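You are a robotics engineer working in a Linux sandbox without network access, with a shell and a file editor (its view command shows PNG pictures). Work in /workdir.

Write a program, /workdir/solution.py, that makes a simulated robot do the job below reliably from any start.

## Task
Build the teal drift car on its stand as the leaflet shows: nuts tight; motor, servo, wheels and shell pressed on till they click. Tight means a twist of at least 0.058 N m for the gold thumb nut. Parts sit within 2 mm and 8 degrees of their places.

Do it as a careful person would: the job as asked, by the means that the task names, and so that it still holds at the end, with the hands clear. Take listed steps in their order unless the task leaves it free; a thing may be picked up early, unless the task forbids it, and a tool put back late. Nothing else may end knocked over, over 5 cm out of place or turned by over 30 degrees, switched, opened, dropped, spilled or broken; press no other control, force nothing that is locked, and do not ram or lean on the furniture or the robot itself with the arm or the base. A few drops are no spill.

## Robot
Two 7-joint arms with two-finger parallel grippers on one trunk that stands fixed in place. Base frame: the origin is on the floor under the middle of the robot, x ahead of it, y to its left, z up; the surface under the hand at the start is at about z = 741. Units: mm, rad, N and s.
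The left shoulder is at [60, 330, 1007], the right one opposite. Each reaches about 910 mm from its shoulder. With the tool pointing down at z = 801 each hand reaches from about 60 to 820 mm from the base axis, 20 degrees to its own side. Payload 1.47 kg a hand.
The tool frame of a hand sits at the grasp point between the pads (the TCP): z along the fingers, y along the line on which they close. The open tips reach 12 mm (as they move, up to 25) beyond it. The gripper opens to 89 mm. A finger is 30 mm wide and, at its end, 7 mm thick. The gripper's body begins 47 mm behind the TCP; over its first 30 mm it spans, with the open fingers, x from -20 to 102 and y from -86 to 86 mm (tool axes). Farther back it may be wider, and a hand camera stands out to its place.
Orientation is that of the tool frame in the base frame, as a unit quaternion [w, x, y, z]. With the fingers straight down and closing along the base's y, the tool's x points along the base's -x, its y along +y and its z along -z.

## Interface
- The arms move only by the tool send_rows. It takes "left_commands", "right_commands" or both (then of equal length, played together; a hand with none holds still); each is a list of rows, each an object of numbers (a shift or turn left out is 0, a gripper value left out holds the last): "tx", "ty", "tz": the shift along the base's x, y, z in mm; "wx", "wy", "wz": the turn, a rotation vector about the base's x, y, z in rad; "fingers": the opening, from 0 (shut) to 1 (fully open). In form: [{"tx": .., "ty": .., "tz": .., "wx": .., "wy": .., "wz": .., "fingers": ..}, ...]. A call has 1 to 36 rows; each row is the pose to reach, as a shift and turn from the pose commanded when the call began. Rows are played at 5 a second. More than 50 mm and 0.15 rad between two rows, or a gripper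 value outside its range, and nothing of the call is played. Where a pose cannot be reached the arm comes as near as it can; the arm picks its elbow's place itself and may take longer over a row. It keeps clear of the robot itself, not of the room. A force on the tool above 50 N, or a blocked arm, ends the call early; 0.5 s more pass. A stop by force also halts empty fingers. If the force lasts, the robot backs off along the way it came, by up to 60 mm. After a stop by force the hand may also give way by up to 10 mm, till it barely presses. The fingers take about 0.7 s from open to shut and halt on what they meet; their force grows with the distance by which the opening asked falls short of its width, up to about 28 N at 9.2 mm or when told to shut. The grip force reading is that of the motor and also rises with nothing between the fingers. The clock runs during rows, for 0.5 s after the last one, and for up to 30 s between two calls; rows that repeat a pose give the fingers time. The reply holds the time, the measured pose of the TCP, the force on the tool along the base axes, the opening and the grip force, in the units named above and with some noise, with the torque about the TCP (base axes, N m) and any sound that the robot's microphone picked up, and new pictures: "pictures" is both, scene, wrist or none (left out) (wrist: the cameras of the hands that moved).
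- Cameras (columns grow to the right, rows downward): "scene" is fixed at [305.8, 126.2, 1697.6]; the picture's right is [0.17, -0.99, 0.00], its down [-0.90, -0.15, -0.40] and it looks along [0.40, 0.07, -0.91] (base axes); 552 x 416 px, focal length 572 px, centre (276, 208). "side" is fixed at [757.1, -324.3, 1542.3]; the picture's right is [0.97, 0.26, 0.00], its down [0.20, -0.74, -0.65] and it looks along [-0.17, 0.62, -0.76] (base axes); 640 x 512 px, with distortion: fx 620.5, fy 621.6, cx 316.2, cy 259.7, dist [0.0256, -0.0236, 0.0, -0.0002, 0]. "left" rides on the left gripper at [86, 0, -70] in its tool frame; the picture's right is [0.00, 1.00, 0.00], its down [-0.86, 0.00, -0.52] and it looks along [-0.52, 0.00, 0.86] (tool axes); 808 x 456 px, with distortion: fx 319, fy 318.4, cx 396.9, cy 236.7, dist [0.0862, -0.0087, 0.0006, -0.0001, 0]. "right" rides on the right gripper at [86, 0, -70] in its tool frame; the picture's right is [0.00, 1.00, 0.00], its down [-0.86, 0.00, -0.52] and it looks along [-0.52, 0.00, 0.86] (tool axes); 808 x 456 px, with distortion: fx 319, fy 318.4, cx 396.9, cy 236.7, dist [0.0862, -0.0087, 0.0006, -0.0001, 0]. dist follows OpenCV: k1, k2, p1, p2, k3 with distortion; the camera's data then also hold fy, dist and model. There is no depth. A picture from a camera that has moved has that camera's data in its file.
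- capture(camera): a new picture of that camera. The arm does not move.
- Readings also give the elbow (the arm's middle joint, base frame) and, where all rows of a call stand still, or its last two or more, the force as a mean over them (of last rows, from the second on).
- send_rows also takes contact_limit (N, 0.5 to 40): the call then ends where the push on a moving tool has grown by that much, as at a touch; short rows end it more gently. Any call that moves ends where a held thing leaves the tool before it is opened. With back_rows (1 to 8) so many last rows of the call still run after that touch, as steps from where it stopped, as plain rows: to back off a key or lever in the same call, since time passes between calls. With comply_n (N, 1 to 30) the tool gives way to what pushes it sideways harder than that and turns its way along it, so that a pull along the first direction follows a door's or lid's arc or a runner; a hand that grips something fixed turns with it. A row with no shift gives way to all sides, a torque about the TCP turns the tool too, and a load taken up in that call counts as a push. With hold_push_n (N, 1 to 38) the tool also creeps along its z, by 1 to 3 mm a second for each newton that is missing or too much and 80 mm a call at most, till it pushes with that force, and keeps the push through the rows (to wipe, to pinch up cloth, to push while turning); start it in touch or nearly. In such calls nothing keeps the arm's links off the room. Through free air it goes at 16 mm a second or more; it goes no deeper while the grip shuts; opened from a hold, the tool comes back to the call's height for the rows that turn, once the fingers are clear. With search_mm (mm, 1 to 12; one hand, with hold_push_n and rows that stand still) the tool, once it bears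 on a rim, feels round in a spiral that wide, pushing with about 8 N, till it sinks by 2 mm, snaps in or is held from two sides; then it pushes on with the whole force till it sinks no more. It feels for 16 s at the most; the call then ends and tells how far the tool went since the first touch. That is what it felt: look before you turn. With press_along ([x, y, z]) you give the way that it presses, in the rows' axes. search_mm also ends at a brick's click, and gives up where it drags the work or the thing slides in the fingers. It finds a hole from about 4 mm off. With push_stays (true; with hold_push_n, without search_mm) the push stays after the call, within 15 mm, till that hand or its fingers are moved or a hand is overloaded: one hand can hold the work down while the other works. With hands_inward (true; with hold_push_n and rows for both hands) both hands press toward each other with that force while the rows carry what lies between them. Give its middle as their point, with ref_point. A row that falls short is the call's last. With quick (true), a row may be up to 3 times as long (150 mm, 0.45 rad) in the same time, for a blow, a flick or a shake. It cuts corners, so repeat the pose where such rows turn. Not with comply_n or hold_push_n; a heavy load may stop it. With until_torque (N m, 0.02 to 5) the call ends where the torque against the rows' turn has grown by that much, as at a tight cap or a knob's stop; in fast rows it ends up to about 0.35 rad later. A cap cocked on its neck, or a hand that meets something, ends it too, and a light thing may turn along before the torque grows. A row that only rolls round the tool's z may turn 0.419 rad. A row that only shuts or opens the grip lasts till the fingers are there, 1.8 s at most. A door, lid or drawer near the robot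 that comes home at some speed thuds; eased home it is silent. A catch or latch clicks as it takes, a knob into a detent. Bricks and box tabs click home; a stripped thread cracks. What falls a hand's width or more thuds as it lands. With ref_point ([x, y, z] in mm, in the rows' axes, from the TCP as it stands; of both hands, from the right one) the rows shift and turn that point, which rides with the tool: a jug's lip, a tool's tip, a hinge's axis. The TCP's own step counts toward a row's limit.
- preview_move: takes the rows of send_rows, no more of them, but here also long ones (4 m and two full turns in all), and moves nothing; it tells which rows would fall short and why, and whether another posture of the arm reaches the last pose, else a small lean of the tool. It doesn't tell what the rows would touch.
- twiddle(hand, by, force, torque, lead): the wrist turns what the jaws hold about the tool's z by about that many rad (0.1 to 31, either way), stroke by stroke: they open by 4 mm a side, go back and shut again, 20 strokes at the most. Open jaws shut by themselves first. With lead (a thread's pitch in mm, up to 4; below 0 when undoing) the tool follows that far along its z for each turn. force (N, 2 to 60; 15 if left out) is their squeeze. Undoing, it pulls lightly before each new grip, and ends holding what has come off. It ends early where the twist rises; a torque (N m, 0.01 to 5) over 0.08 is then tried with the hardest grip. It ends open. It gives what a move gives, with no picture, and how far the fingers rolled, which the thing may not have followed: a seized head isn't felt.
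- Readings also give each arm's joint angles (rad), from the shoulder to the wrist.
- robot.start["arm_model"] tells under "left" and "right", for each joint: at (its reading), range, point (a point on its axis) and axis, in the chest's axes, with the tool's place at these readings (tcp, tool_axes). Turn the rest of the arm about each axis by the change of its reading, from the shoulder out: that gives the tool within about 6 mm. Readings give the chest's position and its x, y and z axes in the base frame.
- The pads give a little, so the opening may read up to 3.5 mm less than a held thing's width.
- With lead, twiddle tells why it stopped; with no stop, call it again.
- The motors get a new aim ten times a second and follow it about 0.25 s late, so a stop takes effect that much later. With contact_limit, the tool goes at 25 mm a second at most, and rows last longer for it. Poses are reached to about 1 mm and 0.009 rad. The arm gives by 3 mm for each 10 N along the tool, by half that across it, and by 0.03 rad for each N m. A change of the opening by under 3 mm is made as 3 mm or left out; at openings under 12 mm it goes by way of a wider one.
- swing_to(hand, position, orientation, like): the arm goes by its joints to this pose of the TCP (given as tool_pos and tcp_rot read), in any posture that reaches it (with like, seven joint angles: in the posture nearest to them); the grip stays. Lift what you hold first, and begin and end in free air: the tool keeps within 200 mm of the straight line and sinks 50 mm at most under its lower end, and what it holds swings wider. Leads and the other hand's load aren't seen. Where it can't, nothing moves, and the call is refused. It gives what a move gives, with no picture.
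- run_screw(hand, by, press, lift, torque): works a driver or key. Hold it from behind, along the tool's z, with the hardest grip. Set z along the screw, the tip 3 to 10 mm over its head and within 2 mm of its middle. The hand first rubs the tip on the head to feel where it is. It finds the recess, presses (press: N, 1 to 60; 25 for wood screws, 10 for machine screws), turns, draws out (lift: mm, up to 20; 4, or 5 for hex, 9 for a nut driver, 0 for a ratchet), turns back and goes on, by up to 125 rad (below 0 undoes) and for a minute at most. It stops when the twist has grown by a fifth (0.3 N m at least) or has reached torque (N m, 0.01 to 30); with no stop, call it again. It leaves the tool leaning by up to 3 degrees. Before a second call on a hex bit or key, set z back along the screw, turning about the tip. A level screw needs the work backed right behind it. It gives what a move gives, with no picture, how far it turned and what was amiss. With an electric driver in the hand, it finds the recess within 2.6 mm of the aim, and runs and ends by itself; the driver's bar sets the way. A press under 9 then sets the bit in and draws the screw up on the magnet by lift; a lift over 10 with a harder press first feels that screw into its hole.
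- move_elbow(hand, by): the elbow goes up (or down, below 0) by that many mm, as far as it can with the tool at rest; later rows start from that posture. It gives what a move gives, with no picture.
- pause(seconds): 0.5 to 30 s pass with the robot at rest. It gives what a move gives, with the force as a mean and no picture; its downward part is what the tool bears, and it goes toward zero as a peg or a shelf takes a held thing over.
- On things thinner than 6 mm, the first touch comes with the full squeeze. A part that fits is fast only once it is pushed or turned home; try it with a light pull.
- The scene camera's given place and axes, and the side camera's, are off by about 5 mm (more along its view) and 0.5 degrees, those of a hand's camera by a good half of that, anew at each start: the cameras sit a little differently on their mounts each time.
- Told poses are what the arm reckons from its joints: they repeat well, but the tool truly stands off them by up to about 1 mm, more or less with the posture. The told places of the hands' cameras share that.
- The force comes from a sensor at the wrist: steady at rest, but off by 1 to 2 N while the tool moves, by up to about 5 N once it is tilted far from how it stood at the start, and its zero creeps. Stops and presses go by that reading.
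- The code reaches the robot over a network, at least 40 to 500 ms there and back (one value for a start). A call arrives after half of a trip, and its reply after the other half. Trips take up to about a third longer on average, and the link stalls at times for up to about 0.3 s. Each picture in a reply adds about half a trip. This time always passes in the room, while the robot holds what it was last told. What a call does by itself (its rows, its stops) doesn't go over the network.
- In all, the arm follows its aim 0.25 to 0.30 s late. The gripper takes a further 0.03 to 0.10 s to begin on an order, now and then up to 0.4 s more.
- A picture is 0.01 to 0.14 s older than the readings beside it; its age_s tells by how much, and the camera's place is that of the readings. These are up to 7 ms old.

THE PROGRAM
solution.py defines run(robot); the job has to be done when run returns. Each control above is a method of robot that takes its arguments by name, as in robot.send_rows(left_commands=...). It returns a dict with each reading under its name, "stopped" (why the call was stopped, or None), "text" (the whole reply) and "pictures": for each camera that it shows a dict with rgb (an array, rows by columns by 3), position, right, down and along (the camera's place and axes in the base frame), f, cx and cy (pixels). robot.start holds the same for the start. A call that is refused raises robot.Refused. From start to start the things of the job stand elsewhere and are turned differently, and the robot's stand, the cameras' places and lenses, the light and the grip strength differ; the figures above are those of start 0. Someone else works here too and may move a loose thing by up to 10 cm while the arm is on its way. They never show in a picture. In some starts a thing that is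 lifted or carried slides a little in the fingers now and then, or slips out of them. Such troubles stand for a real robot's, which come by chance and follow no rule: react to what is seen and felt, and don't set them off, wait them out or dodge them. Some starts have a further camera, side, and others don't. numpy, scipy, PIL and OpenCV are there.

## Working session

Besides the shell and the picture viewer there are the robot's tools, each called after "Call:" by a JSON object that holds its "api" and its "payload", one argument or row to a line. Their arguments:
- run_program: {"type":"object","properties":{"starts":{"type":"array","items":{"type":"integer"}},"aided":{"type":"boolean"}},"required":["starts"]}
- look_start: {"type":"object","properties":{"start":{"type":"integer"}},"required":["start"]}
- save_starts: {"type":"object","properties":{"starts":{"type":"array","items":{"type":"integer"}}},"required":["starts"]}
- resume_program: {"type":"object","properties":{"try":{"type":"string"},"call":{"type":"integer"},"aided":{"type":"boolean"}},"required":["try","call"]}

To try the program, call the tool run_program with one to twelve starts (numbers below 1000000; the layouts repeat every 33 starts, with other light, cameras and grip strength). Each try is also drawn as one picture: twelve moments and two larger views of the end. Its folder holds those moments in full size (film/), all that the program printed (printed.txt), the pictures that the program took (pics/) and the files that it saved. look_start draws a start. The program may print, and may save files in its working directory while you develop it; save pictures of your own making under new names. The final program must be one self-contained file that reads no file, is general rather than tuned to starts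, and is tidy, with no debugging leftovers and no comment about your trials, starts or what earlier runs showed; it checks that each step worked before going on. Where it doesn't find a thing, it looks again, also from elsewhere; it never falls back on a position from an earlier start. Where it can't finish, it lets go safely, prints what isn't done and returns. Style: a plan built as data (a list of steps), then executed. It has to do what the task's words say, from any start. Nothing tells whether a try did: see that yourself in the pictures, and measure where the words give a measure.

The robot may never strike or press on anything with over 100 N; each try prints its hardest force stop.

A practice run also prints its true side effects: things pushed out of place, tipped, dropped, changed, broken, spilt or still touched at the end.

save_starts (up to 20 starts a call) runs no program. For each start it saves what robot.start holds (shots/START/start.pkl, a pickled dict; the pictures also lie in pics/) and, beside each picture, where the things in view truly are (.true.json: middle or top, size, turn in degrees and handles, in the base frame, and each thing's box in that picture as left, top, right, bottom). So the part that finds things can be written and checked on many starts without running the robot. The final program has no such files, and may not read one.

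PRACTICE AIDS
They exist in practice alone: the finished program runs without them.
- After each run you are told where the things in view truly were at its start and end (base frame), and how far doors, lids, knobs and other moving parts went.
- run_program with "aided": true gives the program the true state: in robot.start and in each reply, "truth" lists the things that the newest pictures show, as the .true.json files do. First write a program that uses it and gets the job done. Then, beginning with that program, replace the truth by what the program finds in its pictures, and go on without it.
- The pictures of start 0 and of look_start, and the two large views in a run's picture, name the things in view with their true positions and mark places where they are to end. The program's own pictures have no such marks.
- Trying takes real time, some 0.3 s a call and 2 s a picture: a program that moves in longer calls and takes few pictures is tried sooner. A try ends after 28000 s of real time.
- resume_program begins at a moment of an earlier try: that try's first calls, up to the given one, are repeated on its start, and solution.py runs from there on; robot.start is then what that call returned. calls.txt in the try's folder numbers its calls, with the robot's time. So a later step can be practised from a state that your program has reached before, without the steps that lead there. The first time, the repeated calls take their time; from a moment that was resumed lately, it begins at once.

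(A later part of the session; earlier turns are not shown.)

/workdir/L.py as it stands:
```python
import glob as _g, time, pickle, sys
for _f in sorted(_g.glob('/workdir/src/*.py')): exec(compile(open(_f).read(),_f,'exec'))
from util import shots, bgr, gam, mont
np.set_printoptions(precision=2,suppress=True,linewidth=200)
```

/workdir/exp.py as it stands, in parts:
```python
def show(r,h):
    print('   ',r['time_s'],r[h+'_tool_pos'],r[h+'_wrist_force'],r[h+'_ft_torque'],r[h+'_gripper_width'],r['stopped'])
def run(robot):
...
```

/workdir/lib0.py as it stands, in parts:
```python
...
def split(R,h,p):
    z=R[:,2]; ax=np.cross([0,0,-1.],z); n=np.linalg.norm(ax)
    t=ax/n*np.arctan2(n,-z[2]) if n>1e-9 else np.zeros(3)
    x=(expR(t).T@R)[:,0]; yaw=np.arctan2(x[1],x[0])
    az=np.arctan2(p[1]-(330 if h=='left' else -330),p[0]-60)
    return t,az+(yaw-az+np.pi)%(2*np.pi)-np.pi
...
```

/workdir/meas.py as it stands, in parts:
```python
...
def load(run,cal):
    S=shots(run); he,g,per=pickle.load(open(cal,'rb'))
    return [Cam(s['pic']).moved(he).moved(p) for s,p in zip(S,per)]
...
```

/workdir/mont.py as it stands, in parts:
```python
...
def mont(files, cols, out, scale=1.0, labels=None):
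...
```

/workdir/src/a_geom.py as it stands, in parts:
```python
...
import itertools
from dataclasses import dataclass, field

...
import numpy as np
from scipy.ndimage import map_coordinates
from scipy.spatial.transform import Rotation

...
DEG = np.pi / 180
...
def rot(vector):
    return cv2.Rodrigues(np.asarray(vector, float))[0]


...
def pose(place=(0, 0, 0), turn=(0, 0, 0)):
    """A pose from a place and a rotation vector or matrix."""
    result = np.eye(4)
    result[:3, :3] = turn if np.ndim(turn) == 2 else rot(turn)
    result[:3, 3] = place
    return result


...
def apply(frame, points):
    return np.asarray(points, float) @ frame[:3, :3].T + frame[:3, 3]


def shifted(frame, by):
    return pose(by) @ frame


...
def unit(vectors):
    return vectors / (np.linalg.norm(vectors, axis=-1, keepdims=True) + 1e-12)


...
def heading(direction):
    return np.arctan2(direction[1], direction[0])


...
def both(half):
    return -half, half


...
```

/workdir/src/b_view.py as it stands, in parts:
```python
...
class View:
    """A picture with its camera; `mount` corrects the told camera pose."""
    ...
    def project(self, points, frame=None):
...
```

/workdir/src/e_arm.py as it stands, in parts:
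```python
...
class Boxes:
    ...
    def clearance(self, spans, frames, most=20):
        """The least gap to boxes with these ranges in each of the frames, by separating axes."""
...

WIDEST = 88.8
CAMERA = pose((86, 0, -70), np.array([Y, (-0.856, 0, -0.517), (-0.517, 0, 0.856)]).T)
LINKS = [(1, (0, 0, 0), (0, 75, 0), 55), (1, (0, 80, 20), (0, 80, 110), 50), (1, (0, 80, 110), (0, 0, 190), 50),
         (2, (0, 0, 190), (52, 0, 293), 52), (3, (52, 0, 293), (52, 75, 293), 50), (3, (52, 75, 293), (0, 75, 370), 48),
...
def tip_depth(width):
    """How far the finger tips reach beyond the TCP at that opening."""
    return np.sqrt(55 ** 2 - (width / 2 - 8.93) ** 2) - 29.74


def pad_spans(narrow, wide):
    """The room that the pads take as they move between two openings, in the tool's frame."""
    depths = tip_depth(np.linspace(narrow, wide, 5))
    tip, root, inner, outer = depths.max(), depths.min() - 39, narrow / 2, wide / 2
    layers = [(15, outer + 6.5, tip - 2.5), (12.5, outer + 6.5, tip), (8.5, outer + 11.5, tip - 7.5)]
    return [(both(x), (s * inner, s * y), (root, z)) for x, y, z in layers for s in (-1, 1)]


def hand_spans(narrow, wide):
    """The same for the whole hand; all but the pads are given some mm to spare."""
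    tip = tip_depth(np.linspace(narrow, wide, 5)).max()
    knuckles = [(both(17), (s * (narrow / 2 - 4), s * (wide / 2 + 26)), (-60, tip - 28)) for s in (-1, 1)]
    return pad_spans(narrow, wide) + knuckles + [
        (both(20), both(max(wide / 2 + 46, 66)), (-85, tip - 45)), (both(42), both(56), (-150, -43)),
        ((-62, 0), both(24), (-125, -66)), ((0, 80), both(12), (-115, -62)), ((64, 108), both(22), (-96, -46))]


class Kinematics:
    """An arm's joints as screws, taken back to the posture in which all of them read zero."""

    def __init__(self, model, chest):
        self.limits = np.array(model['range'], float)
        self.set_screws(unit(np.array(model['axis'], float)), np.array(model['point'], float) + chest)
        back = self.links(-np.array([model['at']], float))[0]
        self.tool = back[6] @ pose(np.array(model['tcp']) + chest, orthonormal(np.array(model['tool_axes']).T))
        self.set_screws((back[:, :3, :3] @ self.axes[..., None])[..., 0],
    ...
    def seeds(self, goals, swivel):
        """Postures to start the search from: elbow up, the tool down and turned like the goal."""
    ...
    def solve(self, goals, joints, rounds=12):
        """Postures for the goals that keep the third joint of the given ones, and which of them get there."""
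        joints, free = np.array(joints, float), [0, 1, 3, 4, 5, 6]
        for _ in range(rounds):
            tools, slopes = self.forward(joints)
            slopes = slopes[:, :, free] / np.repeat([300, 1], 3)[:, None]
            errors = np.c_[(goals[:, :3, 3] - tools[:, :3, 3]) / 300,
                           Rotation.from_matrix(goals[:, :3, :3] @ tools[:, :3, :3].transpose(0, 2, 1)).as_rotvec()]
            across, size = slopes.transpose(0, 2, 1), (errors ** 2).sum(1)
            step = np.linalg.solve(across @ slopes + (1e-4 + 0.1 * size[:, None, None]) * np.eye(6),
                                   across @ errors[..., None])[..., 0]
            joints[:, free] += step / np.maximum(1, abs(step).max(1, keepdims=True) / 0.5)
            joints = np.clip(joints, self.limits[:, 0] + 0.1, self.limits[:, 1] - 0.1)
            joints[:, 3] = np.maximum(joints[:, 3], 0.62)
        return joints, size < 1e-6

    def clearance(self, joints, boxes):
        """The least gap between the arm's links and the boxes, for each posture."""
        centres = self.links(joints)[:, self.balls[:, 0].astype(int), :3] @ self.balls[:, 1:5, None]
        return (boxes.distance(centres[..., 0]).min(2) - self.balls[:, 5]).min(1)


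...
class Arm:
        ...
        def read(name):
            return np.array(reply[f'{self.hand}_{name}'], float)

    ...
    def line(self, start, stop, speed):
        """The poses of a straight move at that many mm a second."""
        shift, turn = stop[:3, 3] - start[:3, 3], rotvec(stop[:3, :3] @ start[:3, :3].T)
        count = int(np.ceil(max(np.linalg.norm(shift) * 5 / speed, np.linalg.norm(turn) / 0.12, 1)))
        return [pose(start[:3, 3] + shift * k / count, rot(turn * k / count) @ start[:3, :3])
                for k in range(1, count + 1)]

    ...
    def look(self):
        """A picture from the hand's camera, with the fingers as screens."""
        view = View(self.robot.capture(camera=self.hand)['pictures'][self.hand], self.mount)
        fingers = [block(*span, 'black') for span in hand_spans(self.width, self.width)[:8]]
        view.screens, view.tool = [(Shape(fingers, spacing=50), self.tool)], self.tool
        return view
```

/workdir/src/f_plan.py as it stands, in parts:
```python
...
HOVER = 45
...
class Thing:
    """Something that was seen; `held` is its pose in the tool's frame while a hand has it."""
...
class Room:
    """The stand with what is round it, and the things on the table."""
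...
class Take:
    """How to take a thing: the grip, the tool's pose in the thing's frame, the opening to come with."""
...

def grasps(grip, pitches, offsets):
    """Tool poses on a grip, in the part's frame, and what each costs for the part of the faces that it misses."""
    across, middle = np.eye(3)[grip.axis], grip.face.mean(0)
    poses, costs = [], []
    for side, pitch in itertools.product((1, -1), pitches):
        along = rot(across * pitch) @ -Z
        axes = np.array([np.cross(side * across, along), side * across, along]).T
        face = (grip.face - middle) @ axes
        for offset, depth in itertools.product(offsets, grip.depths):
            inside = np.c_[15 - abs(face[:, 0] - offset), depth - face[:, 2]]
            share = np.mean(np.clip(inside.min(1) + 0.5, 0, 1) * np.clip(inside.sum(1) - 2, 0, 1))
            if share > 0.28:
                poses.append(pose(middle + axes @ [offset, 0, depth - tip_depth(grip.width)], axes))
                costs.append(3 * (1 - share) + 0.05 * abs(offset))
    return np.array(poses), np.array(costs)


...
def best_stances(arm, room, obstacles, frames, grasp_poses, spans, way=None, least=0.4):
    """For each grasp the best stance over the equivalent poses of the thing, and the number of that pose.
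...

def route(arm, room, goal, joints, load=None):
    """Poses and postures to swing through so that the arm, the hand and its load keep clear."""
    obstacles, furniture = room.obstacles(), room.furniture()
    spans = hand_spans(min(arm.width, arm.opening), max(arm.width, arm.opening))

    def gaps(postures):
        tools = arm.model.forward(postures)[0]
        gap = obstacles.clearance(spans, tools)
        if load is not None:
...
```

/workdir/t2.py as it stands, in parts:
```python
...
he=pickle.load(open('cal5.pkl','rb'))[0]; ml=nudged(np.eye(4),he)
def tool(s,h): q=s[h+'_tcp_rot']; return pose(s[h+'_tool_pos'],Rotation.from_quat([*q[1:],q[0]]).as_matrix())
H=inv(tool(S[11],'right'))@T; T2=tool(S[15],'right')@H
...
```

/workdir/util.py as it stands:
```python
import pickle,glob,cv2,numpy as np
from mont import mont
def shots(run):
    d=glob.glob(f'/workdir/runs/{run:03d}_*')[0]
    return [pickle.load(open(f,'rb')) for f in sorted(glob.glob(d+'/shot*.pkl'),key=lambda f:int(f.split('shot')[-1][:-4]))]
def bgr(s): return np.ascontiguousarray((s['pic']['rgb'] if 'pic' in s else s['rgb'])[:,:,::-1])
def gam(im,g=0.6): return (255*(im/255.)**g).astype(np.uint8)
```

```bash
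cd /workdir; cat >> src/f_plan.py <<'E'


@dataclass
class Seat:
    """Where a part goes, in the car's frame: the way out of it, and how far out the part first meets it."""
    kind: Kind
    frame: np.ndarray
    entry: float
    out: np.ndarray = field(default_factory=lambda: Z)
    pitches: tuple = tuple(range(-50, 51, 10))
    offsets: tuple = (0, -3, 3, -6, 6, -9, 9)

    def way(self, car):
        """The shifts by which the part comes off, the last one to where it hovers."""
        clear = self.out * (self.entry + 2.5)
        lift = Z * (22 if self.out[2] else 34)
        return np.array([clear / 2, clear, clear + lift / 2, clear + lift]) @ car[:3, :3].T


def seat_stances(arm, room, thing, seat, grasp_poses, width):
    frames = room.car @ seat.frame @ thing.kind.turns()
    spans = hand_spans(width, width + 5)
    found, turns = best_stances(arm, room, room.obstacles(thing), frames, grasp_poses, spans, seat.way(room.car))
    return found, frames[turns]


def takes(arm, room, thing, grip, grasp_poses, costs):
    """The ways to take a thing where it lies by one of these grasps, best first."""
    found, obstacles, turns = [], room.obstacles(thing), thing.kind.turns()
    for spare, penalty in ((12, 0), (6, 0.7)):
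        opening = min(grip.width + spare, WIDEST)
        options, spins = best_stances(arm, room, obstacles, thing.frame @ turns, grasp_poses,
                                      hand_spans(grip.width, opening), least=0.8)
        found += [Take(arm, grip, turns[spin] @ grasp, opening, stance, cost + stance.cost + penalty)
                  for stance, spin, grasp, cost in zip(options, spins, grasp_poses, costs) if np.isfinite(stance.cost)]
        if found and min(take.stance.cost for take in found) < 0.7:
            break
    return sorted(found, key=lambda take: take.cost)


def fitting_grasps(arm, room, thing, seat):
    """The grasps with which the part can be put on its seat, and their costs."""
    grip = thing.kind.grips[0]
    poses, costs = grasps(grip, np.array(seat.pitches) * DEG, seat.offsets)
    costs = costs + 2 * np.array([stance.cost for stance in seat_stances(arm, room, thing, seat, poses, grip.width)[0]])
    index = np.argsort(costs)[:200]
    index = index[np.isfinite(costs[index])]
    return poses[index], costs[index]
E
cat > sim.py <<'E'
exec(open('L.py').read())
import json
def truth_things(T):
    K={'controller':CONTROLLER,'battery':BATTERY,'bumper':BUMPER,'deck':DECK,'motor':MOTOR,'servo':SERVO,'nut':NUT,'rack':RACK,'kit wheel':WHEEL,'shell':SHELL}
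    out=[];car=None
    for t in T:
        c=np.array(t['centre'],float); yaw=t['yaw']*DEG; z=t['foot_top_z'][0]
        if 'chassis' in t['name']: car=pose((c[0],c[1],z)); continue
        k=next((v for n,v in K.items() if n in t['name']),None)
        if k is None or 'start' in t['name']: continue
        if k in (DECK,SHELL,RACK): yaw+=np.pi/2
        f=pose((c[0],c[1],z),Z*yaw)
        if k is MOTOR: f=f@pose((-2.2,0,0))
        if k is WHEEL: f=pose(c,rot(Z*yaw)@rot(-X*np.pi/2))
        out.append(Thing(k,f))
        if k is DECK: out.append(Thing(REST,shifted(f,-11.05*Z)))
    return car,out
def all_truth(s):
    T=[]
    for f in _g.glob(f'/workdir/shots/{s}/pics/*.true.json'):
        for t in json.load(open(f))['things']:
            if not any(u['centre']==t['centre'] for u in T): T.append(t)
    return T
def setup(s):
    st=pickle.load(open(f'/workdir/shots/{s}/start.pkl','rb'))
    class R: start=st
    car,th=truth_things(all_truth(s)); room=Room(car); room.things=th
    return room,Arm(R,'left'),Arm(R,'right')
def spot(x,y=0,z=FLOOR,yaw=-90): return pose((x,y,z),Z*yaw*DEG)
SEATS=[Seat(MOTOR,spot(62.47),3.5),Seat(SERVO,spot(-32.07),3.5),Seat(CONTROLLER,spot(12.9),3.5),Seat(BATTERY,spot(-5.6),3.5),Seat(BUMPER,spot(-67.55),11),
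 Seat(DECK,spot(np.mean(STUDS),0,SHOULDER,0),10,offsets=(0,))]+[Seat(NUT,spot(x,0,15.2),8.2,pitches=(0,),offsets=(0,)) for x in STUDS]+\
 [Seat(WHEEL,pose((x,s*26,AXLE_Z),-s*X*np.pi/2),6,s*Y,tuple(range(-130,131,10)),(0,-4,4,-8,8,-10,10)) for s in (1,-1) for x in AXLES]+[Seat(SHELL,spot(-.6,0,9.5,0),8,offsets=(0,-8,8))]
def describe(arm,take,thing,seat,room):
    g=take.grasp; grip=take.grip; loc=(grip.face.mean(0)-g[:3,3])@g[:3,:3]
    st,_=seat_stances(arm,room,thing,seat,g[None],grip.width); st=st[0]
    til=lambda T:np.degrees(np.arccos(-T[2,2]))
    return f"cost {take.cost:.1f} off {-loc[0]:.0f} depth {tip_depth(grip.width)-loc[2]:.1f} open {take.opening-grip.width:.0f} | pick tilt {til(take.stance.tool):.0f} c {take.stance.cost:.1f} q3 {take.stance.joints[2]:.1f} | seat tilt {til(st.tool):.0f} cam {heading(st.tool[:3,0])/DEG:.0f} c {st.cost:.1f} q4 {st.joints[3]:.2f}"
if __name__=='__main__':
  for s in map(int,sys.argv[1:]):
    room,L,Rr=setup(s); print('start',s,room.car[:3,3])
    for seat in SEATS:
        t0=time.time(); c=[t for t in room.things if t.kind is seat.kind and not t.fitted]
        if seat.kind is WHEEL: c=[t for t in c if t.frame[1,2]*seat.out[1]>0]
        if not c: print('  missing',seat.kind.name); continue
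        th=c[0]; P,C=fitting_grasps(L,room,th,seat)
        tk=takes(L,room,th,seat.kind.grips[0],P,C) if len(P) else []
        print(' ',seat.kind.name[:7].ljust(7),th.frame[:2,3].round(),len(P),f'{C[0]:.1f}' if len(P) else '',describe(L,tk[0],th,seat,room) if tk else 'NONE',f'{time.time()-t0:.1f}s')
        th.frame=room.car@seat.frame; th.fitted=True
E
python3 sim.py 0 1 4 9
```

```text
bash:  2210 Killed                     python3 sim.py 0 1 4 9
```

```bash
cd /workdir; python3 - <<'E'
s=open('src/f_plan.py').read()
a=s.index('def grasps('); b=s.index('def route(')
s=s[:a]+'''def grasps(kind, grip, pitches, offsets):
    """Tool poses on a grip, in the part's frame, and what each costs for the part of the faces that it misses."""
    across, middle = np.eye(3)[grip.axis], grip.face.mean(0)
    poses, costs = [], []
    for side, pitch in itertools.product((1, -1) if kind.spins == 1 else (1,), pitches):
        along = rot(across * pitch * DEG) @ -Z
        axes = np.array([np.cross(side * across, along), side * across, along]).T
        face = (grip.face - middle) @ axes
        for offset, depth in itertools.product(offsets, grip.depths):
            inside = np.c_[15 - abs(face[:, 0] - offset), depth - face[:, 2]]
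            share = np.mean(np.clip(inside.min(1) + 0.5, 0, 1) * np.clip((inside.sum(1) - 1) / 2, 0, 1))
            if share > 0.3:
                poses.append(pose(middle + axes @ [offset, 0, depth - tip_depth(grip.width)], axes))
                costs.append(3 * (1 - share) + 0.05 * abs(offset))
    return np.array(poses), np.array(costs)


def hand_costs(obstacles, spans, passed, least):
    """What it costs to bring the hand through each row of poses: infinite where it has less room than `least`."""
    gaps = np.full(len(passed), 4.0)
    for k in range(passed.shape[1]):
        index = np.flatnonzero(gaps > least)
        gaps[index] = np.minimum(gaps[index], obstacles.clearance(spans, passed[index, k], 4))
    return np.where(gaps > least, 1.6 * (1 - (gaps - least) / (4 - least)) ** 3, np.inf)


def arm_costs(arm, room, tools, hovers):
    """What it costs the arm to be at each tool pose and its hover, and its posture at the hover."""
    costs, postures, furniture = np.full(len(tools), np.inf), np.zeros((len(tools), 7)), room.furniture()
    in_reach = np.ones(len(tools), bool)
    for swivel in (0, -0.4, 0.4, -0.8, 0.8, -1.2):
        index = np.flatnonzero(in_reach & (costs > abs(swivel) + 0.2))
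        if not len(index):
            break
        down, there = arm.model.solve(tools[index], arm.model.seeds(tools[index], swivel))
        up, above = arm.model.solve(hovers[index], down, 6)
        gap = np.minimum(arm.model.clearance(down, furniture), arm.model.clearance(up, furniture))
        bend = np.minimum(down[:, 3], up[:, 3])
        cost = (abs(swivel) + np.clip(1 - (gap - 14) / 10, 0, 1) + 4 * np.maximum(abs(down[:, 6]) - 2.7, 0)
                + 3 * np.maximum(0.85 - bend, 0))
        better = there & above & (gap > 14) & (cost < costs[index])
        costs[index[better]], postures[index[better]], in_reach[index] = cost[better], up[better], bend > STRAIGHT
    return costs, postures


def stances(arm, room, thing, frames, grasp_poses, costs, spans, way=None, window=0.5):
    """The stances for a thing at one of these poses and in one of these grasps, down to `window` behind the best.

    `way` holds the shifts by which the thing leaves a seat; without it the thing is on the table.
    """
    tools = (frames[None] @ grasp_poses[:, None]).reshape(-1, 4, 4)
    tilt = np.arccos(np.clip(-tools[:, 2, 2], -1, 1))
    totals = np.repeat(costs, len(frames)) + np.where(tilt < 95 * DEG, 1.2 * tilt + 1.5 * tilt ** 2, np.inf)
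    order, obstacles, found = np.argsort(totals)[:np.isfinite(totals).sum()], room.obstacles(thing), []
    for index in np.split(order, range(300, len(order), 300)):
        if not len(index) or totals[index[0]] > min([stance.cost for stance in found], default=np.inf) + window:
            break
        passed = np.repeat(tools[index, None], 4 if way is None else len(way) + 1, 1)
        back = unit(Z * 0.3 - tools[index, None, :3, 2])
        passed[:, 1:, :3, 3] += Z * 12 + back * [[0], [16], [HOVER - 12]] if way is None else way
        totals[index] += hand_costs(obstacles, spans, passed, 0.8 if way is None else 0.3)
        index, passed = index[np.isfinite(totals[index])], passed[np.isfinite(totals[index])]
        extra, postures = arm_costs(arm, room, passed[:, 0], passed[:, -1])
        found += [Stance(arm, frames[k % len(frames)], grasp_poses[k // len(frames)], path, joints, totals[k] + more)
                  for k, path, joints, more in zip(index, passed, postures, extra) if np.isfinite(more)]
    return sorted(found, key=lambda stance: stance.cost)


def cheapest_grasps(found):
    """The different grasps among these stances, each with its least cost."""
    best = {}
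    for stance in found:
        best.setdefault(stance.grasp.tobytes(), stance)
    return np.array([s.grasp for s in best.values()]).reshape(-1, 4, 4), np.array([s.cost for s in best.values()])


'''+s[b:]
a=s.index('@dataclass\nclass Stance'); b=s.index('def grasps(')
s=s[:a]+'''@dataclass
class Stance:
    """An arm at a thing: the thing's pose, the tool's pose in the thing's frame, the tool's path from there
    to where it hovers, and the posture at that hover."""
    arm: Arm
    frame: np.ndarray
    grasp: np.ndarray
    path: np.ndarray
    joints: np.ndarray
    cost: float
    grip: Grip = None
    opening: float = WIDEST


'''+s[b:]
a=s.index('def seat_stances(')
s=s[:a]+'''def seat_stances(arm, room, thing, seat, grasp_poses, costs, width, window=0.5):
    frames = room.car @ seat.frame @ thing.kind.turns()
    return stances(arm, room, thing, frames, grasp_poses, costs, hand_spans(width, width + 5), seat.way(room.car), window)


def take_stances(arm, room, thing, grip, grasp_poses, costs, window=0.5):
    """The ways to take a thing where it lies by one of these grasps, best first."""
    found = []
    for spare, penalty in ((12, 0), (6, 0.7)):
        opening = min(grip.width + spare, WIDEST)
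        options = stances(arm, room, thing, thing.frame @ thing.kind.turns(), grasp_poses, costs + penalty,
                          hand_spans(grip.width, opening), window=window)
        found += [replace(stance, grip=grip, opening=opening) for stance in options]
    return sorted(found, key=lambda stance: stance.cost)


def fitting_grasps(arm, room, thing, seat):
    """The grasps with which the part can be put on its seat, and their costs."""
    grip = thing.kind.grips[0]
    poses, costs = grasps(thing.kind, grip, seat.pitches, seat.offsets)
    return cheapest_grasps(seat_stances(arm, room, thing, seat, poses, costs, grip.width, 2.5))
'''
open('src/f_plan.py','w').write(s)
s=open('src/e_arm.py').read()
s=s.replace("np.maximum(joints[:, 3], 0.62)","np.maximum(joints[:, 3], STRAIGHT)").replace("WIDEST = 88.8\n","WIDEST = 88.8\nSTRAIGHT = 0.62\n")
open('src/e_arm.py','w').write(s)
s=open('src/a_geom.py').read().replace("dataclass, field","dataclass, field, replace").replace("from scipy.ndimage import map_coordinates\n","")
open('src/a_geom.py','w').write(s)
s=open('sim.py').read()
s=s.replace("st,_=seat_stances(arm,room,thing,seat,g[None],grip.width); st=st[0]","st=seat_stances(arm,room,thing,seat,g[None],np.zeros(1),grip.width)[0]")
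s=s.replace("take.stance.tool","take.path[0]").replace(" c {take.stance.cost:.1f}","").replace("take.stance.joints","take.joints").replace("st.tool","st.path[0]").replace("takes(","take_stances(")
open('sim.py','w').write(s)
E
python3 sim.py 0 1 4 9
```

```text
start 0 [656. 175. 797.]
  motor   [660. 354.] 90 0.8 cost 0.8 off 3 depth 3.0 open 12 | pick tilt 0 q3 0.0 | seat tilt 0 cam 0 c 0.7 q4 1.08 0.9s
  servo   [581. 421.] 32 2.1 cost 2.3 off 9 depth 1.0 open 12 | pick tilt 0 q3 0.0 | seat tilt 0 cam 0 c 0.4 q4 1.65 0.8s
  speed c [696. 243.] 59 1.8 NONE 0.8s
  battery [754. 169.] 47 1.9 NONE 0.9s
  bumper  [814. 257.] 438 0.1 cost 3.3 off 3 depth -1.0 open 12 | pick tilt 20 q3 0.0 | seat tilt 20 cam 0 c 0.6 q4 2.22 1.8s
  top dec [730.  80.] 2 1.2 cost 1.9 off -0 depth 0.8 open 12 | pick tilt 0 q3 0.0 | seat tilt 0 cam -0 c 1.0 q4 1.49 0.1s
  nut     [692. 302.] 6 0.6 cost 0.6 off -0 depth 3.0 open 12 | pick tilt 0 q3 0.0 | seat tilt 0 cam 0 c 0.0 q4 1.61 0.6s
  nut     [501. -35.] 6 0.6 cost 0.6 off -0 depth 3.0 open 12 | pick tilt 0 q3 0.0 | seat tilt 0 cam 0 c 0.0 q4 1.35 0.5s
  wheel   [534. 281.] 324 1.6 cost 2.3 off -10 depth 2.0 open 6 | pick tilt 0 q3 0.0 | seat tilt 15 cam -90 c 0.7 q4 1.41 4.7s
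  wheel   [577. 289.] 260 0.2 cost 0.2 off 4 depth 3.0 open 12 | pick tilt 0 q3 0.0 | seat tilt 0 cam 90 c 0.0 q4 1.30 2.8s
  wheel   [632. -10.] 248 1.6 cost 2.3 off 10 depth 2.0 open 6 | pick tilt 0 q3 0.0 | seat tilt 15 cam -90 c 0.7 q4 1.27 4.6s
  wheel   [676. -10.] 110 0.5 cost 0.6 off -8 depth 3.0 open 12 | pick tilt 0 q3 0.0 | seat tilt 0 cam 90 c 0.1 q4 1.15 4.1s
  shell   [566.  89.] 184 0.0 NONE 0.6s
start 1 [655. 125. 797.]
  motor   [660.  53.] 90 0.9 cost 1.5 off 6 depth 3.0 open 12 | pick tilt 10 q3 0.0 | seat tilt 10 cam 0 c 0.9 q4 1.32 0.8s
  servo   [679. 333.] 32 2.1 cost 2.5 off 9 depth 1.0 open 12 | pick tilt 0 q3 0.0 | seat tilt 0 cam 0 c 0.4 q4 1.58 0.7s
  speed c [426. 123.] 57 1.8 cost 1.8 off -0 depth 0.0 open 12 | pick tilt 0 q3 0.0 | seat tilt 0 cam 0 c 0.3 q4 1.37 1.0s
  battery [564. 231.] 47 1.9 cost 2.1 off -0 depth 0.0 open 12 | pick tilt 0 q3 0.0 | seat tilt 0 cam 0 c 0.4 q4 1.49 1.0s
  bumper  [585. 174.] 438 0.1 NONE 1.5s
  top dec [768.  29.] 2 1.2 NONE 0.1s
  nut     [800. 168.] 6 0.6 NONE 0.5s
  nut     [619.  62.] 6 0.6 cost 0.8 off -0 depth 3.0 open 12 | pick tilt 0 q3 0.0 | seat tilt 0 cam 0 c 0.1 q4 1.26 0.4s
  wheel   [660. 208.] 334 1.7 cost 2.7 off 10 depth 2.0 open 6 | pick tilt 0 q3 0.0 | seat tilt 15 cam 90 c 0.9 q4 1.35 7.0s
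  wheel   [700. 190.] 278 0.4 cost 0.6 off 4 depth 3.0 open 12 | pick tilt 0 q3 0.0 | seat tilt 0 cam 90 c 0.2 q4 1.23 4.3s
  wheel   [612.   9.] 252 1.6 cost 2.0 off 10 depth 2.0 open 12 | pick tilt 15 q3 0.0 | seat tilt 15 cam -90 c 0.7 q4 1.15 4.7s
  wheel   [656.   5.] 90 0.5 cost 0.5 off -8 depth 3.0 open 12 | pick tilt 0 q3 0.0 | seat tilt 0 cam 90 c 0.1 q4 1.01 4.1s
  shell   [ 641. -109.] 172 0.0 cost 1.3 off -0 depth 10.0 open 12 | pick tilt 10 q3 0.0 | seat tilt 10 cam 180 c 0.9 q4 1.12 0.9s
start 4 [655. 125. 797.]
  motor   [629.  54.] 90 0.9 cost 1.5 off 9 depth 3.0 open 12 | pick tilt 0 q3 0.0 | seat tilt 0 cam 0 c 0.7 q4 0.89 1.0s
  servo   [649. 169.] 32 2.1 NONE 0.9s
  speed c [519. 103.] 57 1.8 cost 7.6 off 9 depth -1.0 open 12 | pick tilt 40 q3 0.0 | seat tilt 40 cam 0 c 3.0 q4 1.98 1.0s
  battery [754.  68.] 47 1.9 cost 3.1 off 9 depth -1.0 open 12 | pick tilt 10 q3 0.0 | seat tilt 10 cam 0 c 0.5 q4 1.69 1.2s
  bumper  [566. 147.] 438 0.1 NONE 1.9s
  top dec [759.  -2.] 2 1.2 NONE 0.1s
  nut     [653. 280.] 6 0.6 cost 1.0 off -0 depth 3.0 open 12 | pick tilt 0 q3 0.0 | seat tilt 0 cam 0 c 0.0 q4 1.54 0.7s
  nut     [559.  90.] 6 0.6 cost 0.6 off -0 depth 3.0 open 12 | pick tilt 0 q3 0.0 | seat tilt 0 cam -15 c 0.1 q4 1.26 0.4s
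  wheel   [547. 233.] 331 1.7 cost 2.6 off -10 depth 2.0 open 12 | pick tilt 0 q3 0.0 | seat tilt 15 cam -90 c 0.9 q4 1.35 6.2s
  wheel   [591. 229.] 278 0.4 cost 0.7 off -4 depth 3.0 open 12 | pick tilt 0 q3 0.0 | seat tilt 0 cam -90 c 0.2 q4 1.23 3.2s
  wheel   [537. -39.] 252 1.6 cost 1.9 off -10 depth 2.0 open 12 | pick tilt 0 q3 0.0 | seat tilt 15 cam 90 c 0.7 q4 1.15 4.6s
  wheel   [579. -24.] 90 0.5 cost 0.5 off -8 depth 3.0 open 12 | pick tilt 0 q3 0.0 | seat tilt 0 cam 90 c 0.1 q4 1.01 3.1s
  shell   [707. -74.] 172 0.0 cost 2.2 off 8 depth 10.0 open 12 | pick tilt 10 q3 0.0 | seat tilt 10 cam 0 c 0.3 q4 1.05 0.8sTraceback (most recent call last):
  File "/workdir/sim.py", line 40, in <module>
    room,L,Rr=setup(s); print('start',s,room.car[:3,3])
              ~~~~~^^^
  File "/workdir/sim.py", line 27, in setup
    car,th=truth_things(all_truth(s)); room=Room(car); room.things=th
                                            ~~~~^^^^^
  File "/workdir/src/f_plan.py", line 32, in __init__
    self.car, self.level, self.things = car, car[2, 3] - self.STAND_HEIGHT, []
                                             ~~~^^^^^^
TypeError: 'NoneType' object is not subscriptable
```

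```bash
cd /workdir; cat > t.py <<'E'
exec(open('L.py').read())
S=shots(4)
def tool(s,h): q=s[h+'_tcp_rot']; return pose(s[h+'_tool_pos'],Rotation.from_quat([*q[1:],q[0]]).as_matrix())
def ortho(v,T,O,a,b,ra,rb,res=6,g=.7):
    u,w=np.meshgrid(np.arange(ra[0],ra[1],1/res),np.arange(rb[1],rb[0],-1/res))
    P=np.array(O)+u[...,None]*a+w[...,None]*b; px=v.project(apply(T,P)).astype(np.float32)
    im=gam(cv2.remap(np.ascontiguousarray(v.rgb[:,:,::-1]),px[...,0],px[...,1],cv2.INTER_CUBIC),g); ov=im.copy()
    for k in range(int(np.ceil(ra[0]/10))*10,ra[1],10):
        x=int((k-ra[0])*res); cv2.line(ov,(x,0),(x,im.shape[0]),(0,255,255),1); [cv2.putText(i,str(k),(x+2,12),0,.33,(0,0,255)) for i in (im,ov) if k%20==0]
    for k in range(int(np.ceil(rb[0]/10))*10,rb[1],10):
        y=int((rb[1]-k)*res); cv2.line(ov,(0,y),(im.shape[1],y),(0,255,255),1); [cv2.putText(i,str(k),(2,y-2),0,.33,(0,0,255)) for i in (im,ov)]
    return cv2.addWeighted(im,.8,ov,.2,0)
if __name__=='__main__':
  ims=[];lab=[]
  for i,s in enumerate(S[:12]):
    h='left' if s['cam']=='right' else 'right'; v=View(s['pic']); T=tool(s,h); e=apply(inv(T),v.eye); print(i,s['tag'],e,s[h+'_gripper_width'])
    a=Y if abs(e[0])>abs(e[1]) else X
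    ims.append(ortho(v,T,(0,0,0),a,Z,(-100,115),(-150,35),2.4,.55)); lab.append(f"      {i} w={s[h+'_gripper_width']} {e.round()}")
  mont(ims,3,'v/m.png',1,lab)
E
python3 t.py; cp t.py orth.py
```

```text
0 grip 0 1 [ -0.44 259.6  -40.2 ] 88.8
1 grip 0 0.3 [ -0.36 259.7  -41.  ] 26.7
2 grip -90 0.3 [259.54   0.06 -40.77] 26.7
3 grip -90 0.0 [259.48   0.   -41.13] 0.0
4 grip -90 0.6 [259.92  -0.32 -38.93] 53.2
5 grip -90 1 [259.48   0.6  -42.23] 88.8
6 grip -45 1 [183.15 183.89 -40.9 ] 88.8
7 grip 90 1 [-259.38    1.63  -41.03] 88.8
8 grip 90 0.3 [-179.83    0.37   19.54] 26.7
9 grip 0 0.3 [ -0.22 179.86  19.86] 26.7
10 grip 0 0 [  0.58 179.56  21.06] 0.0
11 grip 0 1 [  0.22 179.84  19.14] 88.8
```

View /workdir/v/m.png

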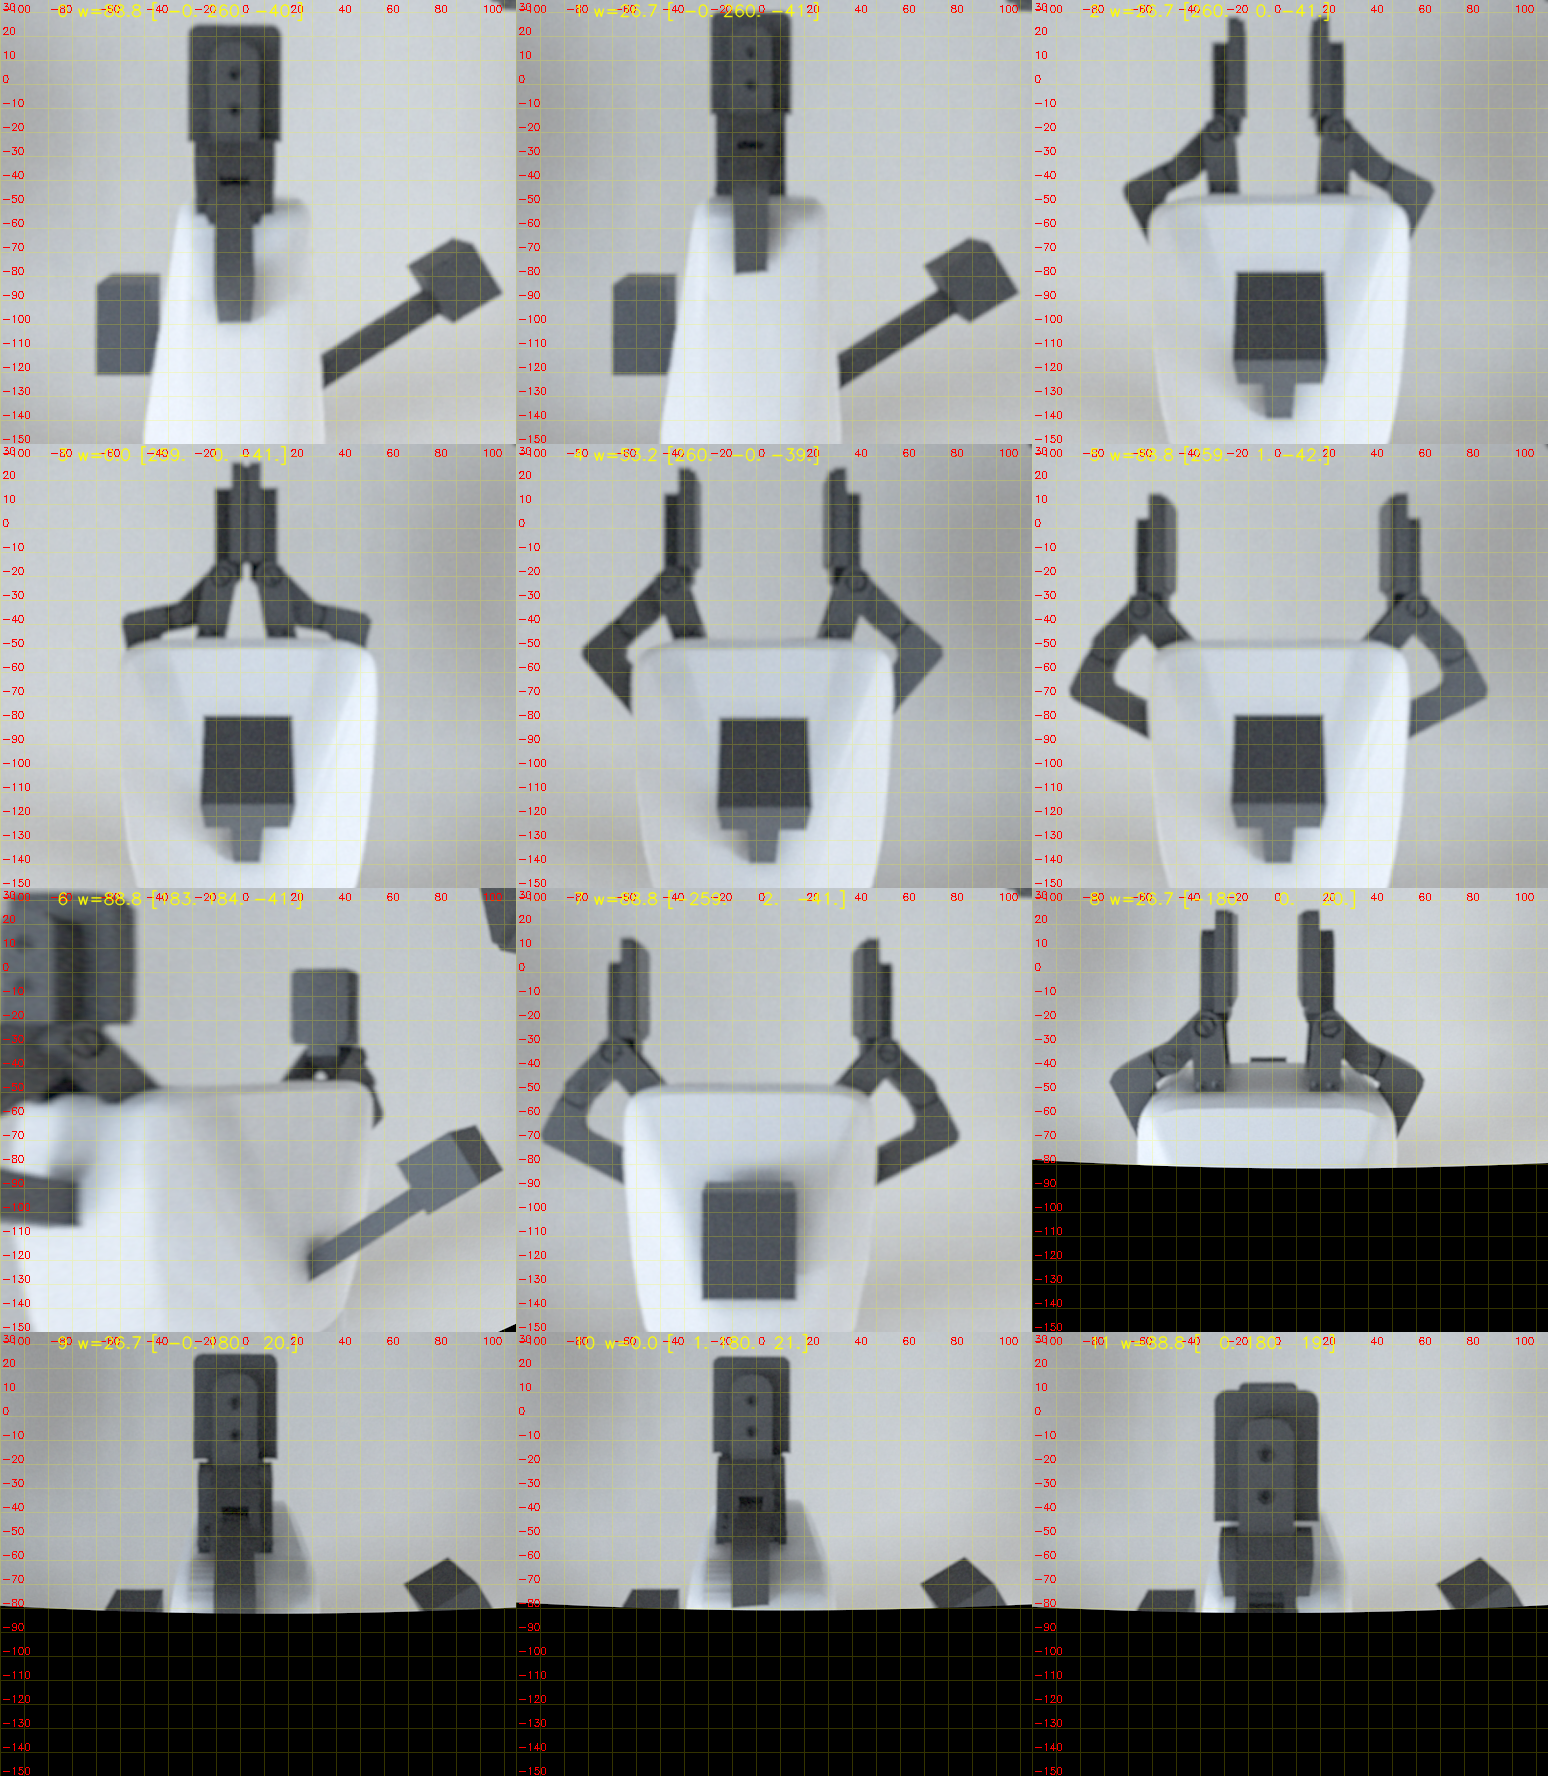

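```bash
cd /workdir; python3 - <<'E'
s=open('src/e_arm.py').read()
a=s.index('    knuckles = '); b=s.index('class Kinematics')
s=s[:a]+'''    levers = [(both(x), (s * (narrow / 2 - 1), s * (wide / 2 + y)), (-90, tip - z))
              for x, y, z in ((16, 21, 39), (16, 34, 47), (10, 52, 57)) for s in (-1, 1)]
    return pad_spans(narrow, wide) + levers + [
        (both(26), both(53), (-80, -44)), (both(36), both(53), (-160, -80)), ((-59, 0), both(20), (-125, -75)),
        ((0, 80), both(10), (-130, -82)), ((64, 107), both(19), (-102, -59))]


'''+s[b:]
open('src/e_arm.py','w').write(s)
s=open('src/e_arm.py').read().replace("hand_spans(self.width, self.width)[:8]","hand_spans(self.width, self.width)[:10]")
open('src/e_arm.py','w').write(s)
s=open('sim.py').read()
s=s.replace("    car,th=truth_things(all_truth(s)); room","    car,th=truth_things(all_truth(s))\n    if car is None: car=pose({9:(655,125,797)}[s%33])\n    room")
open('sim.py','w').write(s)
E
python3 - <<'E'
exec(open('/workdir/sim.py').read().split("if __name__")[0])
for s in range(33):
    car,th=truth_things(all_truth(s)); n=[t.kind.name for t in th]
    if car is None or len(th)!=16: print(s,car is None,len(th),[k for k in ('motor','servo','battery','speed controller','bumper','top deck','shell') if k not in n],n.count('nut'),n.count('wheel'),n.count('rack'))
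E
python3 sim.py 0 1 4
```

```text
1 False 15 [] 2 4 1
7 False 15 [] 2 4 1
8 False 17 [] 2 4 1
9 True 15 [] 2 4 1
10 False 15 [] 2 4 1
11 False 15 [] 2 4 1
12 False 15 [] 2 4 1
15 False 17 [] 2 4 1
16 False 15 [] 2 4 1
17 True 15 [] 2 4 1
18 True 16 [] 2 4 2
19 False 15 [] 2 4 1
20 False 17 [] 2 4 1
21 True 15 [] 2 4 1
22 True 15 [] 2 4 1
24 True 15 [] 2 4 1
25 False 15 [] 2 4 1
27 True 15 [] 2 4 1
28 False 15 [] 2 4 1
29 False 15 [] 2 4 1
30 False 17 [] 2 4 1
31 True 14 [] 2 4 0
start 0 [656. 175. 797.]
  motor   [660. 354.] 90 0.8 cost 0.8 off 3 depth 3.0 open 12 | pick tilt 0 q3 0.0 | seat tilt 0 cam 0 c 0.7 q4 1.08 0.9s
  servo   [581. 421.] 32 2.1 cost 2.3 off 9 depth 1.0 open 12 | pick tilt 0 q3 0.0 | seat tilt 0 cam 0 c 0.4 q4 1.65 0.7s
  speed c [696. 243.] 59 1.8 NONE 0.9s
  battery [754. 169.] 47 1.9 NONE 0.9s
  bumper  [814. 257.] 442 0.1 cost 3.3 off 3 depth -1.0 open 12 | pick tilt 20 q3 0.0 | seat tilt 20 cam 0 c 0.6 q4 2.22 1.8s
  top dec [730.  80.] 2 1.2 cost 1.9 off -0 depth 0.8 open 12 | pick tilt 0 q3 0.0 | seat tilt 0 cam -0 c 1.0 q4 1.49 0.1s
  nut     [692. 302.] 6 0.6 cost 0.6 off -0 depth 3.0 open 12 | pick tilt 0 q3 0.0 | seat tilt 0 cam 0 c 0.0 q4 1.61 0.6s
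  nut     [501. -35.] 6 0.6 cost 0.6 off -0 depth 3.0 open 12 | pick tilt 0 q3 0.0 | seat tilt 0 cam 0 c 0.0 q4 1.35 0.5s
  wheel   [534. 281.] 339 1.6 cost 2.3 off -10 depth 2.0 open 6 | pick tilt 0 q3 0.0 | seat tilt 15 cam -90 c 0.7 q4 1.41 5.1s
  wheel   [577. 289.] 262 0.2 cost 0.2 off 4 depth 3.0 open 12 | pick tilt 0 q3 0.0 | seat tilt 0 cam 90 c 0.0 q4 1.30 3.0s
  wheel   [632. -10.] 282 1.6 cost 2.3 off 10 depth 2.0 open 6 | pick tilt 0 q3 0.0 | seat tilt 15 cam -90 c 0.7 q4 1.27 4.7s
  wheel   [676. -10.] 110 0.5 cost 0.6 off -8 depth 3.0 open 12 | pick tilt 0 q3 0.0 | seat tilt 0 cam 90 c 0.1 q4 1.15 3.0s
  shell   [566.  89.] 184 0.0 cost 6.2 off 0 depth 4.0 open 6 | pick tilt 50 q3 0.0 | seat tilt 50 cam 0 c 2.2 q4 2.05 0.5s
start 1 [655. 125. 797.]
  motor   [660.  53.] 90 0.9 cost 0.9 off 3 depth 3.0 open 12 | pick tilt 0 q3 0.0 | seat tilt 0 cam 0 c 0.7 q4 0.96 0.7s
  servo   [679. 333.] 32 2.1 cost 2.5 off 9 depth 1.0 open 12 | pick tilt 0 q3 0.0 | seat tilt 0 cam 0 c 0.4 q4 1.58 0.6s
  speed c [426. 123.] 57 1.8 cost 1.8 off -0 depth 0.0 open 12 | pick tilt 0 q3 0.0 | seat tilt 0 cam 0 c 0.3 q4 1.37 0.8s
  battery [564. 231.] 47 1.9 cost 2.1 off -0 depth 0.0 open 12 | pick tilt 0 q3 0.0 | seat tilt 0 cam 0 c 0.4 q4 1.49 0.8s
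  bumper  [585. 174.] 442 0.1 cost 4.4 off -0 depth -1.0 open 12 | pick tilt 20 q3 0.0 | seat tilt 20 cam 180 c 0.6 q4 2.16 1.4s
  top dec [768.  29.] 2 1.2 NONE 0.0s
  nut     [800. 168.] 6 0.6 NONE 0.5s
  nut     [619.  62.] 6 0.6 cost 0.6 off -0 depth 3.0 open 12 | pick tilt 0 q3 0.0 | seat tilt 0 cam 0 c 0.1 q4 1.26 0.4s
  wheel   [660. 208.] 346 1.7 cost 2.7 off 10 depth 2.0 open 6 | pick tilt 0 q3 0.0 | seat tilt 15 cam 90 c 0.9 q4 1.35 5.1s
  wheel   [700. 190.] 280 0.4 cost 0.6 off 4 depth 3.0 open 12 | pick tilt 0 q3 0.0 | seat tilt 0 cam 90 c 0.2 q4 1.23 3.2s
  wheel   [612.   9.] 261 1.6 cost 2.0 off 10 depth 2.0 open 12 | pick tilt 15 q3 0.0 | seat tilt 15 cam -90 c 0.7 q4 1.15 4.6s
  wheel   [656.   5.] 90 0.5 cost 0.5 off -8 depth 3.0 open 12 | pick tilt 0 q3 0.0 | seat tilt 0 cam 90 c 0.1 q4 1.01 3.2s
  shell   [ 641. -109.] 172 0.0 cost 1.3 off -0 depth 10.0 open 12 | pick tilt 10 q3 0.0 | seat tilt 10 cam 180 c 0.9 q4 1.12 0.7s
start 4 [655. 125. 797.]
  motor   [629.  54.] 90 0.9 cost 0.9 off 3 depth 3.0 open 12 | pick tilt 0 q3 0.0 | seat tilt 0 cam 0 c 0.7 q4 0.96 0.7s
  servo   [649. 169.] 32 2.1 NONE 0.6s
  speed c [519. 103.] 57 1.8 cost 3.9 off 3 depth -1.0 open 6 | pick tilt 10 q3 0.0 | seat tilt 10 cam 0 c 0.9 q4 0.96 0.8s
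  battery [754.  68.] 47 1.9 cost 3.1 off 9 depth -1.0 open 12 | pick tilt 10 q3 0.0 | seat tilt 10 cam 0 c 0.5 q4 1.69 0.9s
  bumper  [566. 147.] 442 0.1 NONE 1.6s
  top dec [759.  -2.] 2 1.2 NONE 0.0s
  nut     [653. 280.] 6 0.6 cost 1.0 off -0 depth 3.0 open 12 | pick tilt 0 q3 0.0 | seat tilt 0 cam 0 c 0.0 q4 1.54 0.6s
  nut     [559.  90.] 6 0.6 cost 0.6 off -0 depth 3.0 open 12 | pick tilt 0 q3 0.0 | seat tilt 0 cam -15 c 0.1 q4 1.26 0.4s
  wheel   [547. 233.] 346 1.7 cost 2.6 off -10 depth 2.0 open 12 | pick tilt 0 q3 0.0 | seat tilt 15 cam -90 c 0.9 q4 1.35 5.1s
  wheel   [591. 229.] 280 0.4 cost 0.7 off -4 depth 3.0 open 12 | pick tilt 0 q3 0.0 | seat tilt 0 cam -90 c 0.2 q4 1.23 3.3s
  wheel   [537. -39.] 270 1.6 cost 1.9 off -10 depth 2.0 open 12 | pick tilt 0 q3 0.0 | seat tilt 15 cam 90 c 0.7 q4 1.15 4.8s
  wheel   [579. -24.] 90 0.5 cost 0.5 off -8 depth 3.0 open 12 | pick tilt 0 q3 0.0 | seat tilt 0 cam 90 c 0.1 q4 1.01 3.0s
  shell   [707. -74.] 172 0.0 cost 2.2 off 8 depth 10.0 open 12 | pick tilt 10 q3 0.0 | seat tilt 10 cam 0 c 0.3 q4 1.05 0.6s
```

```bash
cd /workdir; python3 - <<'E'
exec(open('/workdir/sim.py').read().split("if __name__")[0])
from collections import Counter
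print(Counter(t['name'] for s in range(33) for t in all_truth(s)))
for s in (8,15): print([(t['name'],t['centre']) for t in all_truth(s)])
E
```

```text
Counter({'white-spoked kit wheel': 132, 'gold thumb nut': 66, 'wheel rack': 44, 'green speed controller': 33, 'yellow battery': 33, 'pink foam bumper': 33, 'red top deck': 33, 'orange kit motor': 33, 'blue steering servo': 33, 'teal body shell': 33, 'kit chassis': 25, 'green start lamp': 13, 'red start lamp': 8, 'deck rest': 4})
[('green speed controller', [567.0, 162.0, 747.0]), ('yellow battery', [751.0, 316.0, 747.0]), ('pink foam bumper', [617.0, 64.0, 747.0]), ('red top deck', [691.0, 35.0, 754.0]), ('orange kit motor', [760.0, 240.0, 750.0]), ('blue steering servo', [435.0, 181.0, 747.0]), ('gold thumb nut', [426.0, -23.0, 746.0]), ('gold thumb nut', [743.0, 128.0, 748.0]), ('white-spoked kit wheel', [611.0, 244.0, 758.0]), ('white-spoked kit wheel', [655.0, 245.0, 758.0]), ('white-spoked kit wheel', [653.0, -62.0, 758.0]), ('white-spoked kit wheel', [697.0, -58.0, 758.0]), ('teal body shell', [624.0, -196.0, 764.0]), ('kit chassis', [656.0, 125.0, 810.0]), ('wheel rack', [632.0, 245.0, 746.0]), ('deck rest', [691.0, 35.0, 747.0])]
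[('green speed controller', [743.0, 428.0, 747.0]), ('yellow battery', [767.0, 245.0, 747.0]), ('pink foam bumper', [772.0, 372.0, 747.0]), ('red top deck', [617.0, 36.0, 754.0]), ('orange kit motor', [734.0, 318.0, 750.0]), ('blue steering servo', [812.0, 123.0, 749.0]), ('gold thumb nut', [726.0, -11.0, 748.0]), ('gold thumb nut', [752.0, 34.0, 748.0]), ('white-spoked kit wheel', [594.0, 252.0, 758.0]), ('white-spoked kit wheel', [632.0, 230.0, 758.0]), ('white-spoked kit wheel', [628.0, -37.0, 758.0]), ('white-spoked kit wheel', [664.0, -61.0, 758.0]), ('teal body shell', [603.0, -168.0, 764.0]), ('wheel rack', [612.0, 242.0, 746.0]), ('kit chassis', [656.0, 125.0, 810.0]), ('deck rest', [617.0, 36.0, 747.0])]
```

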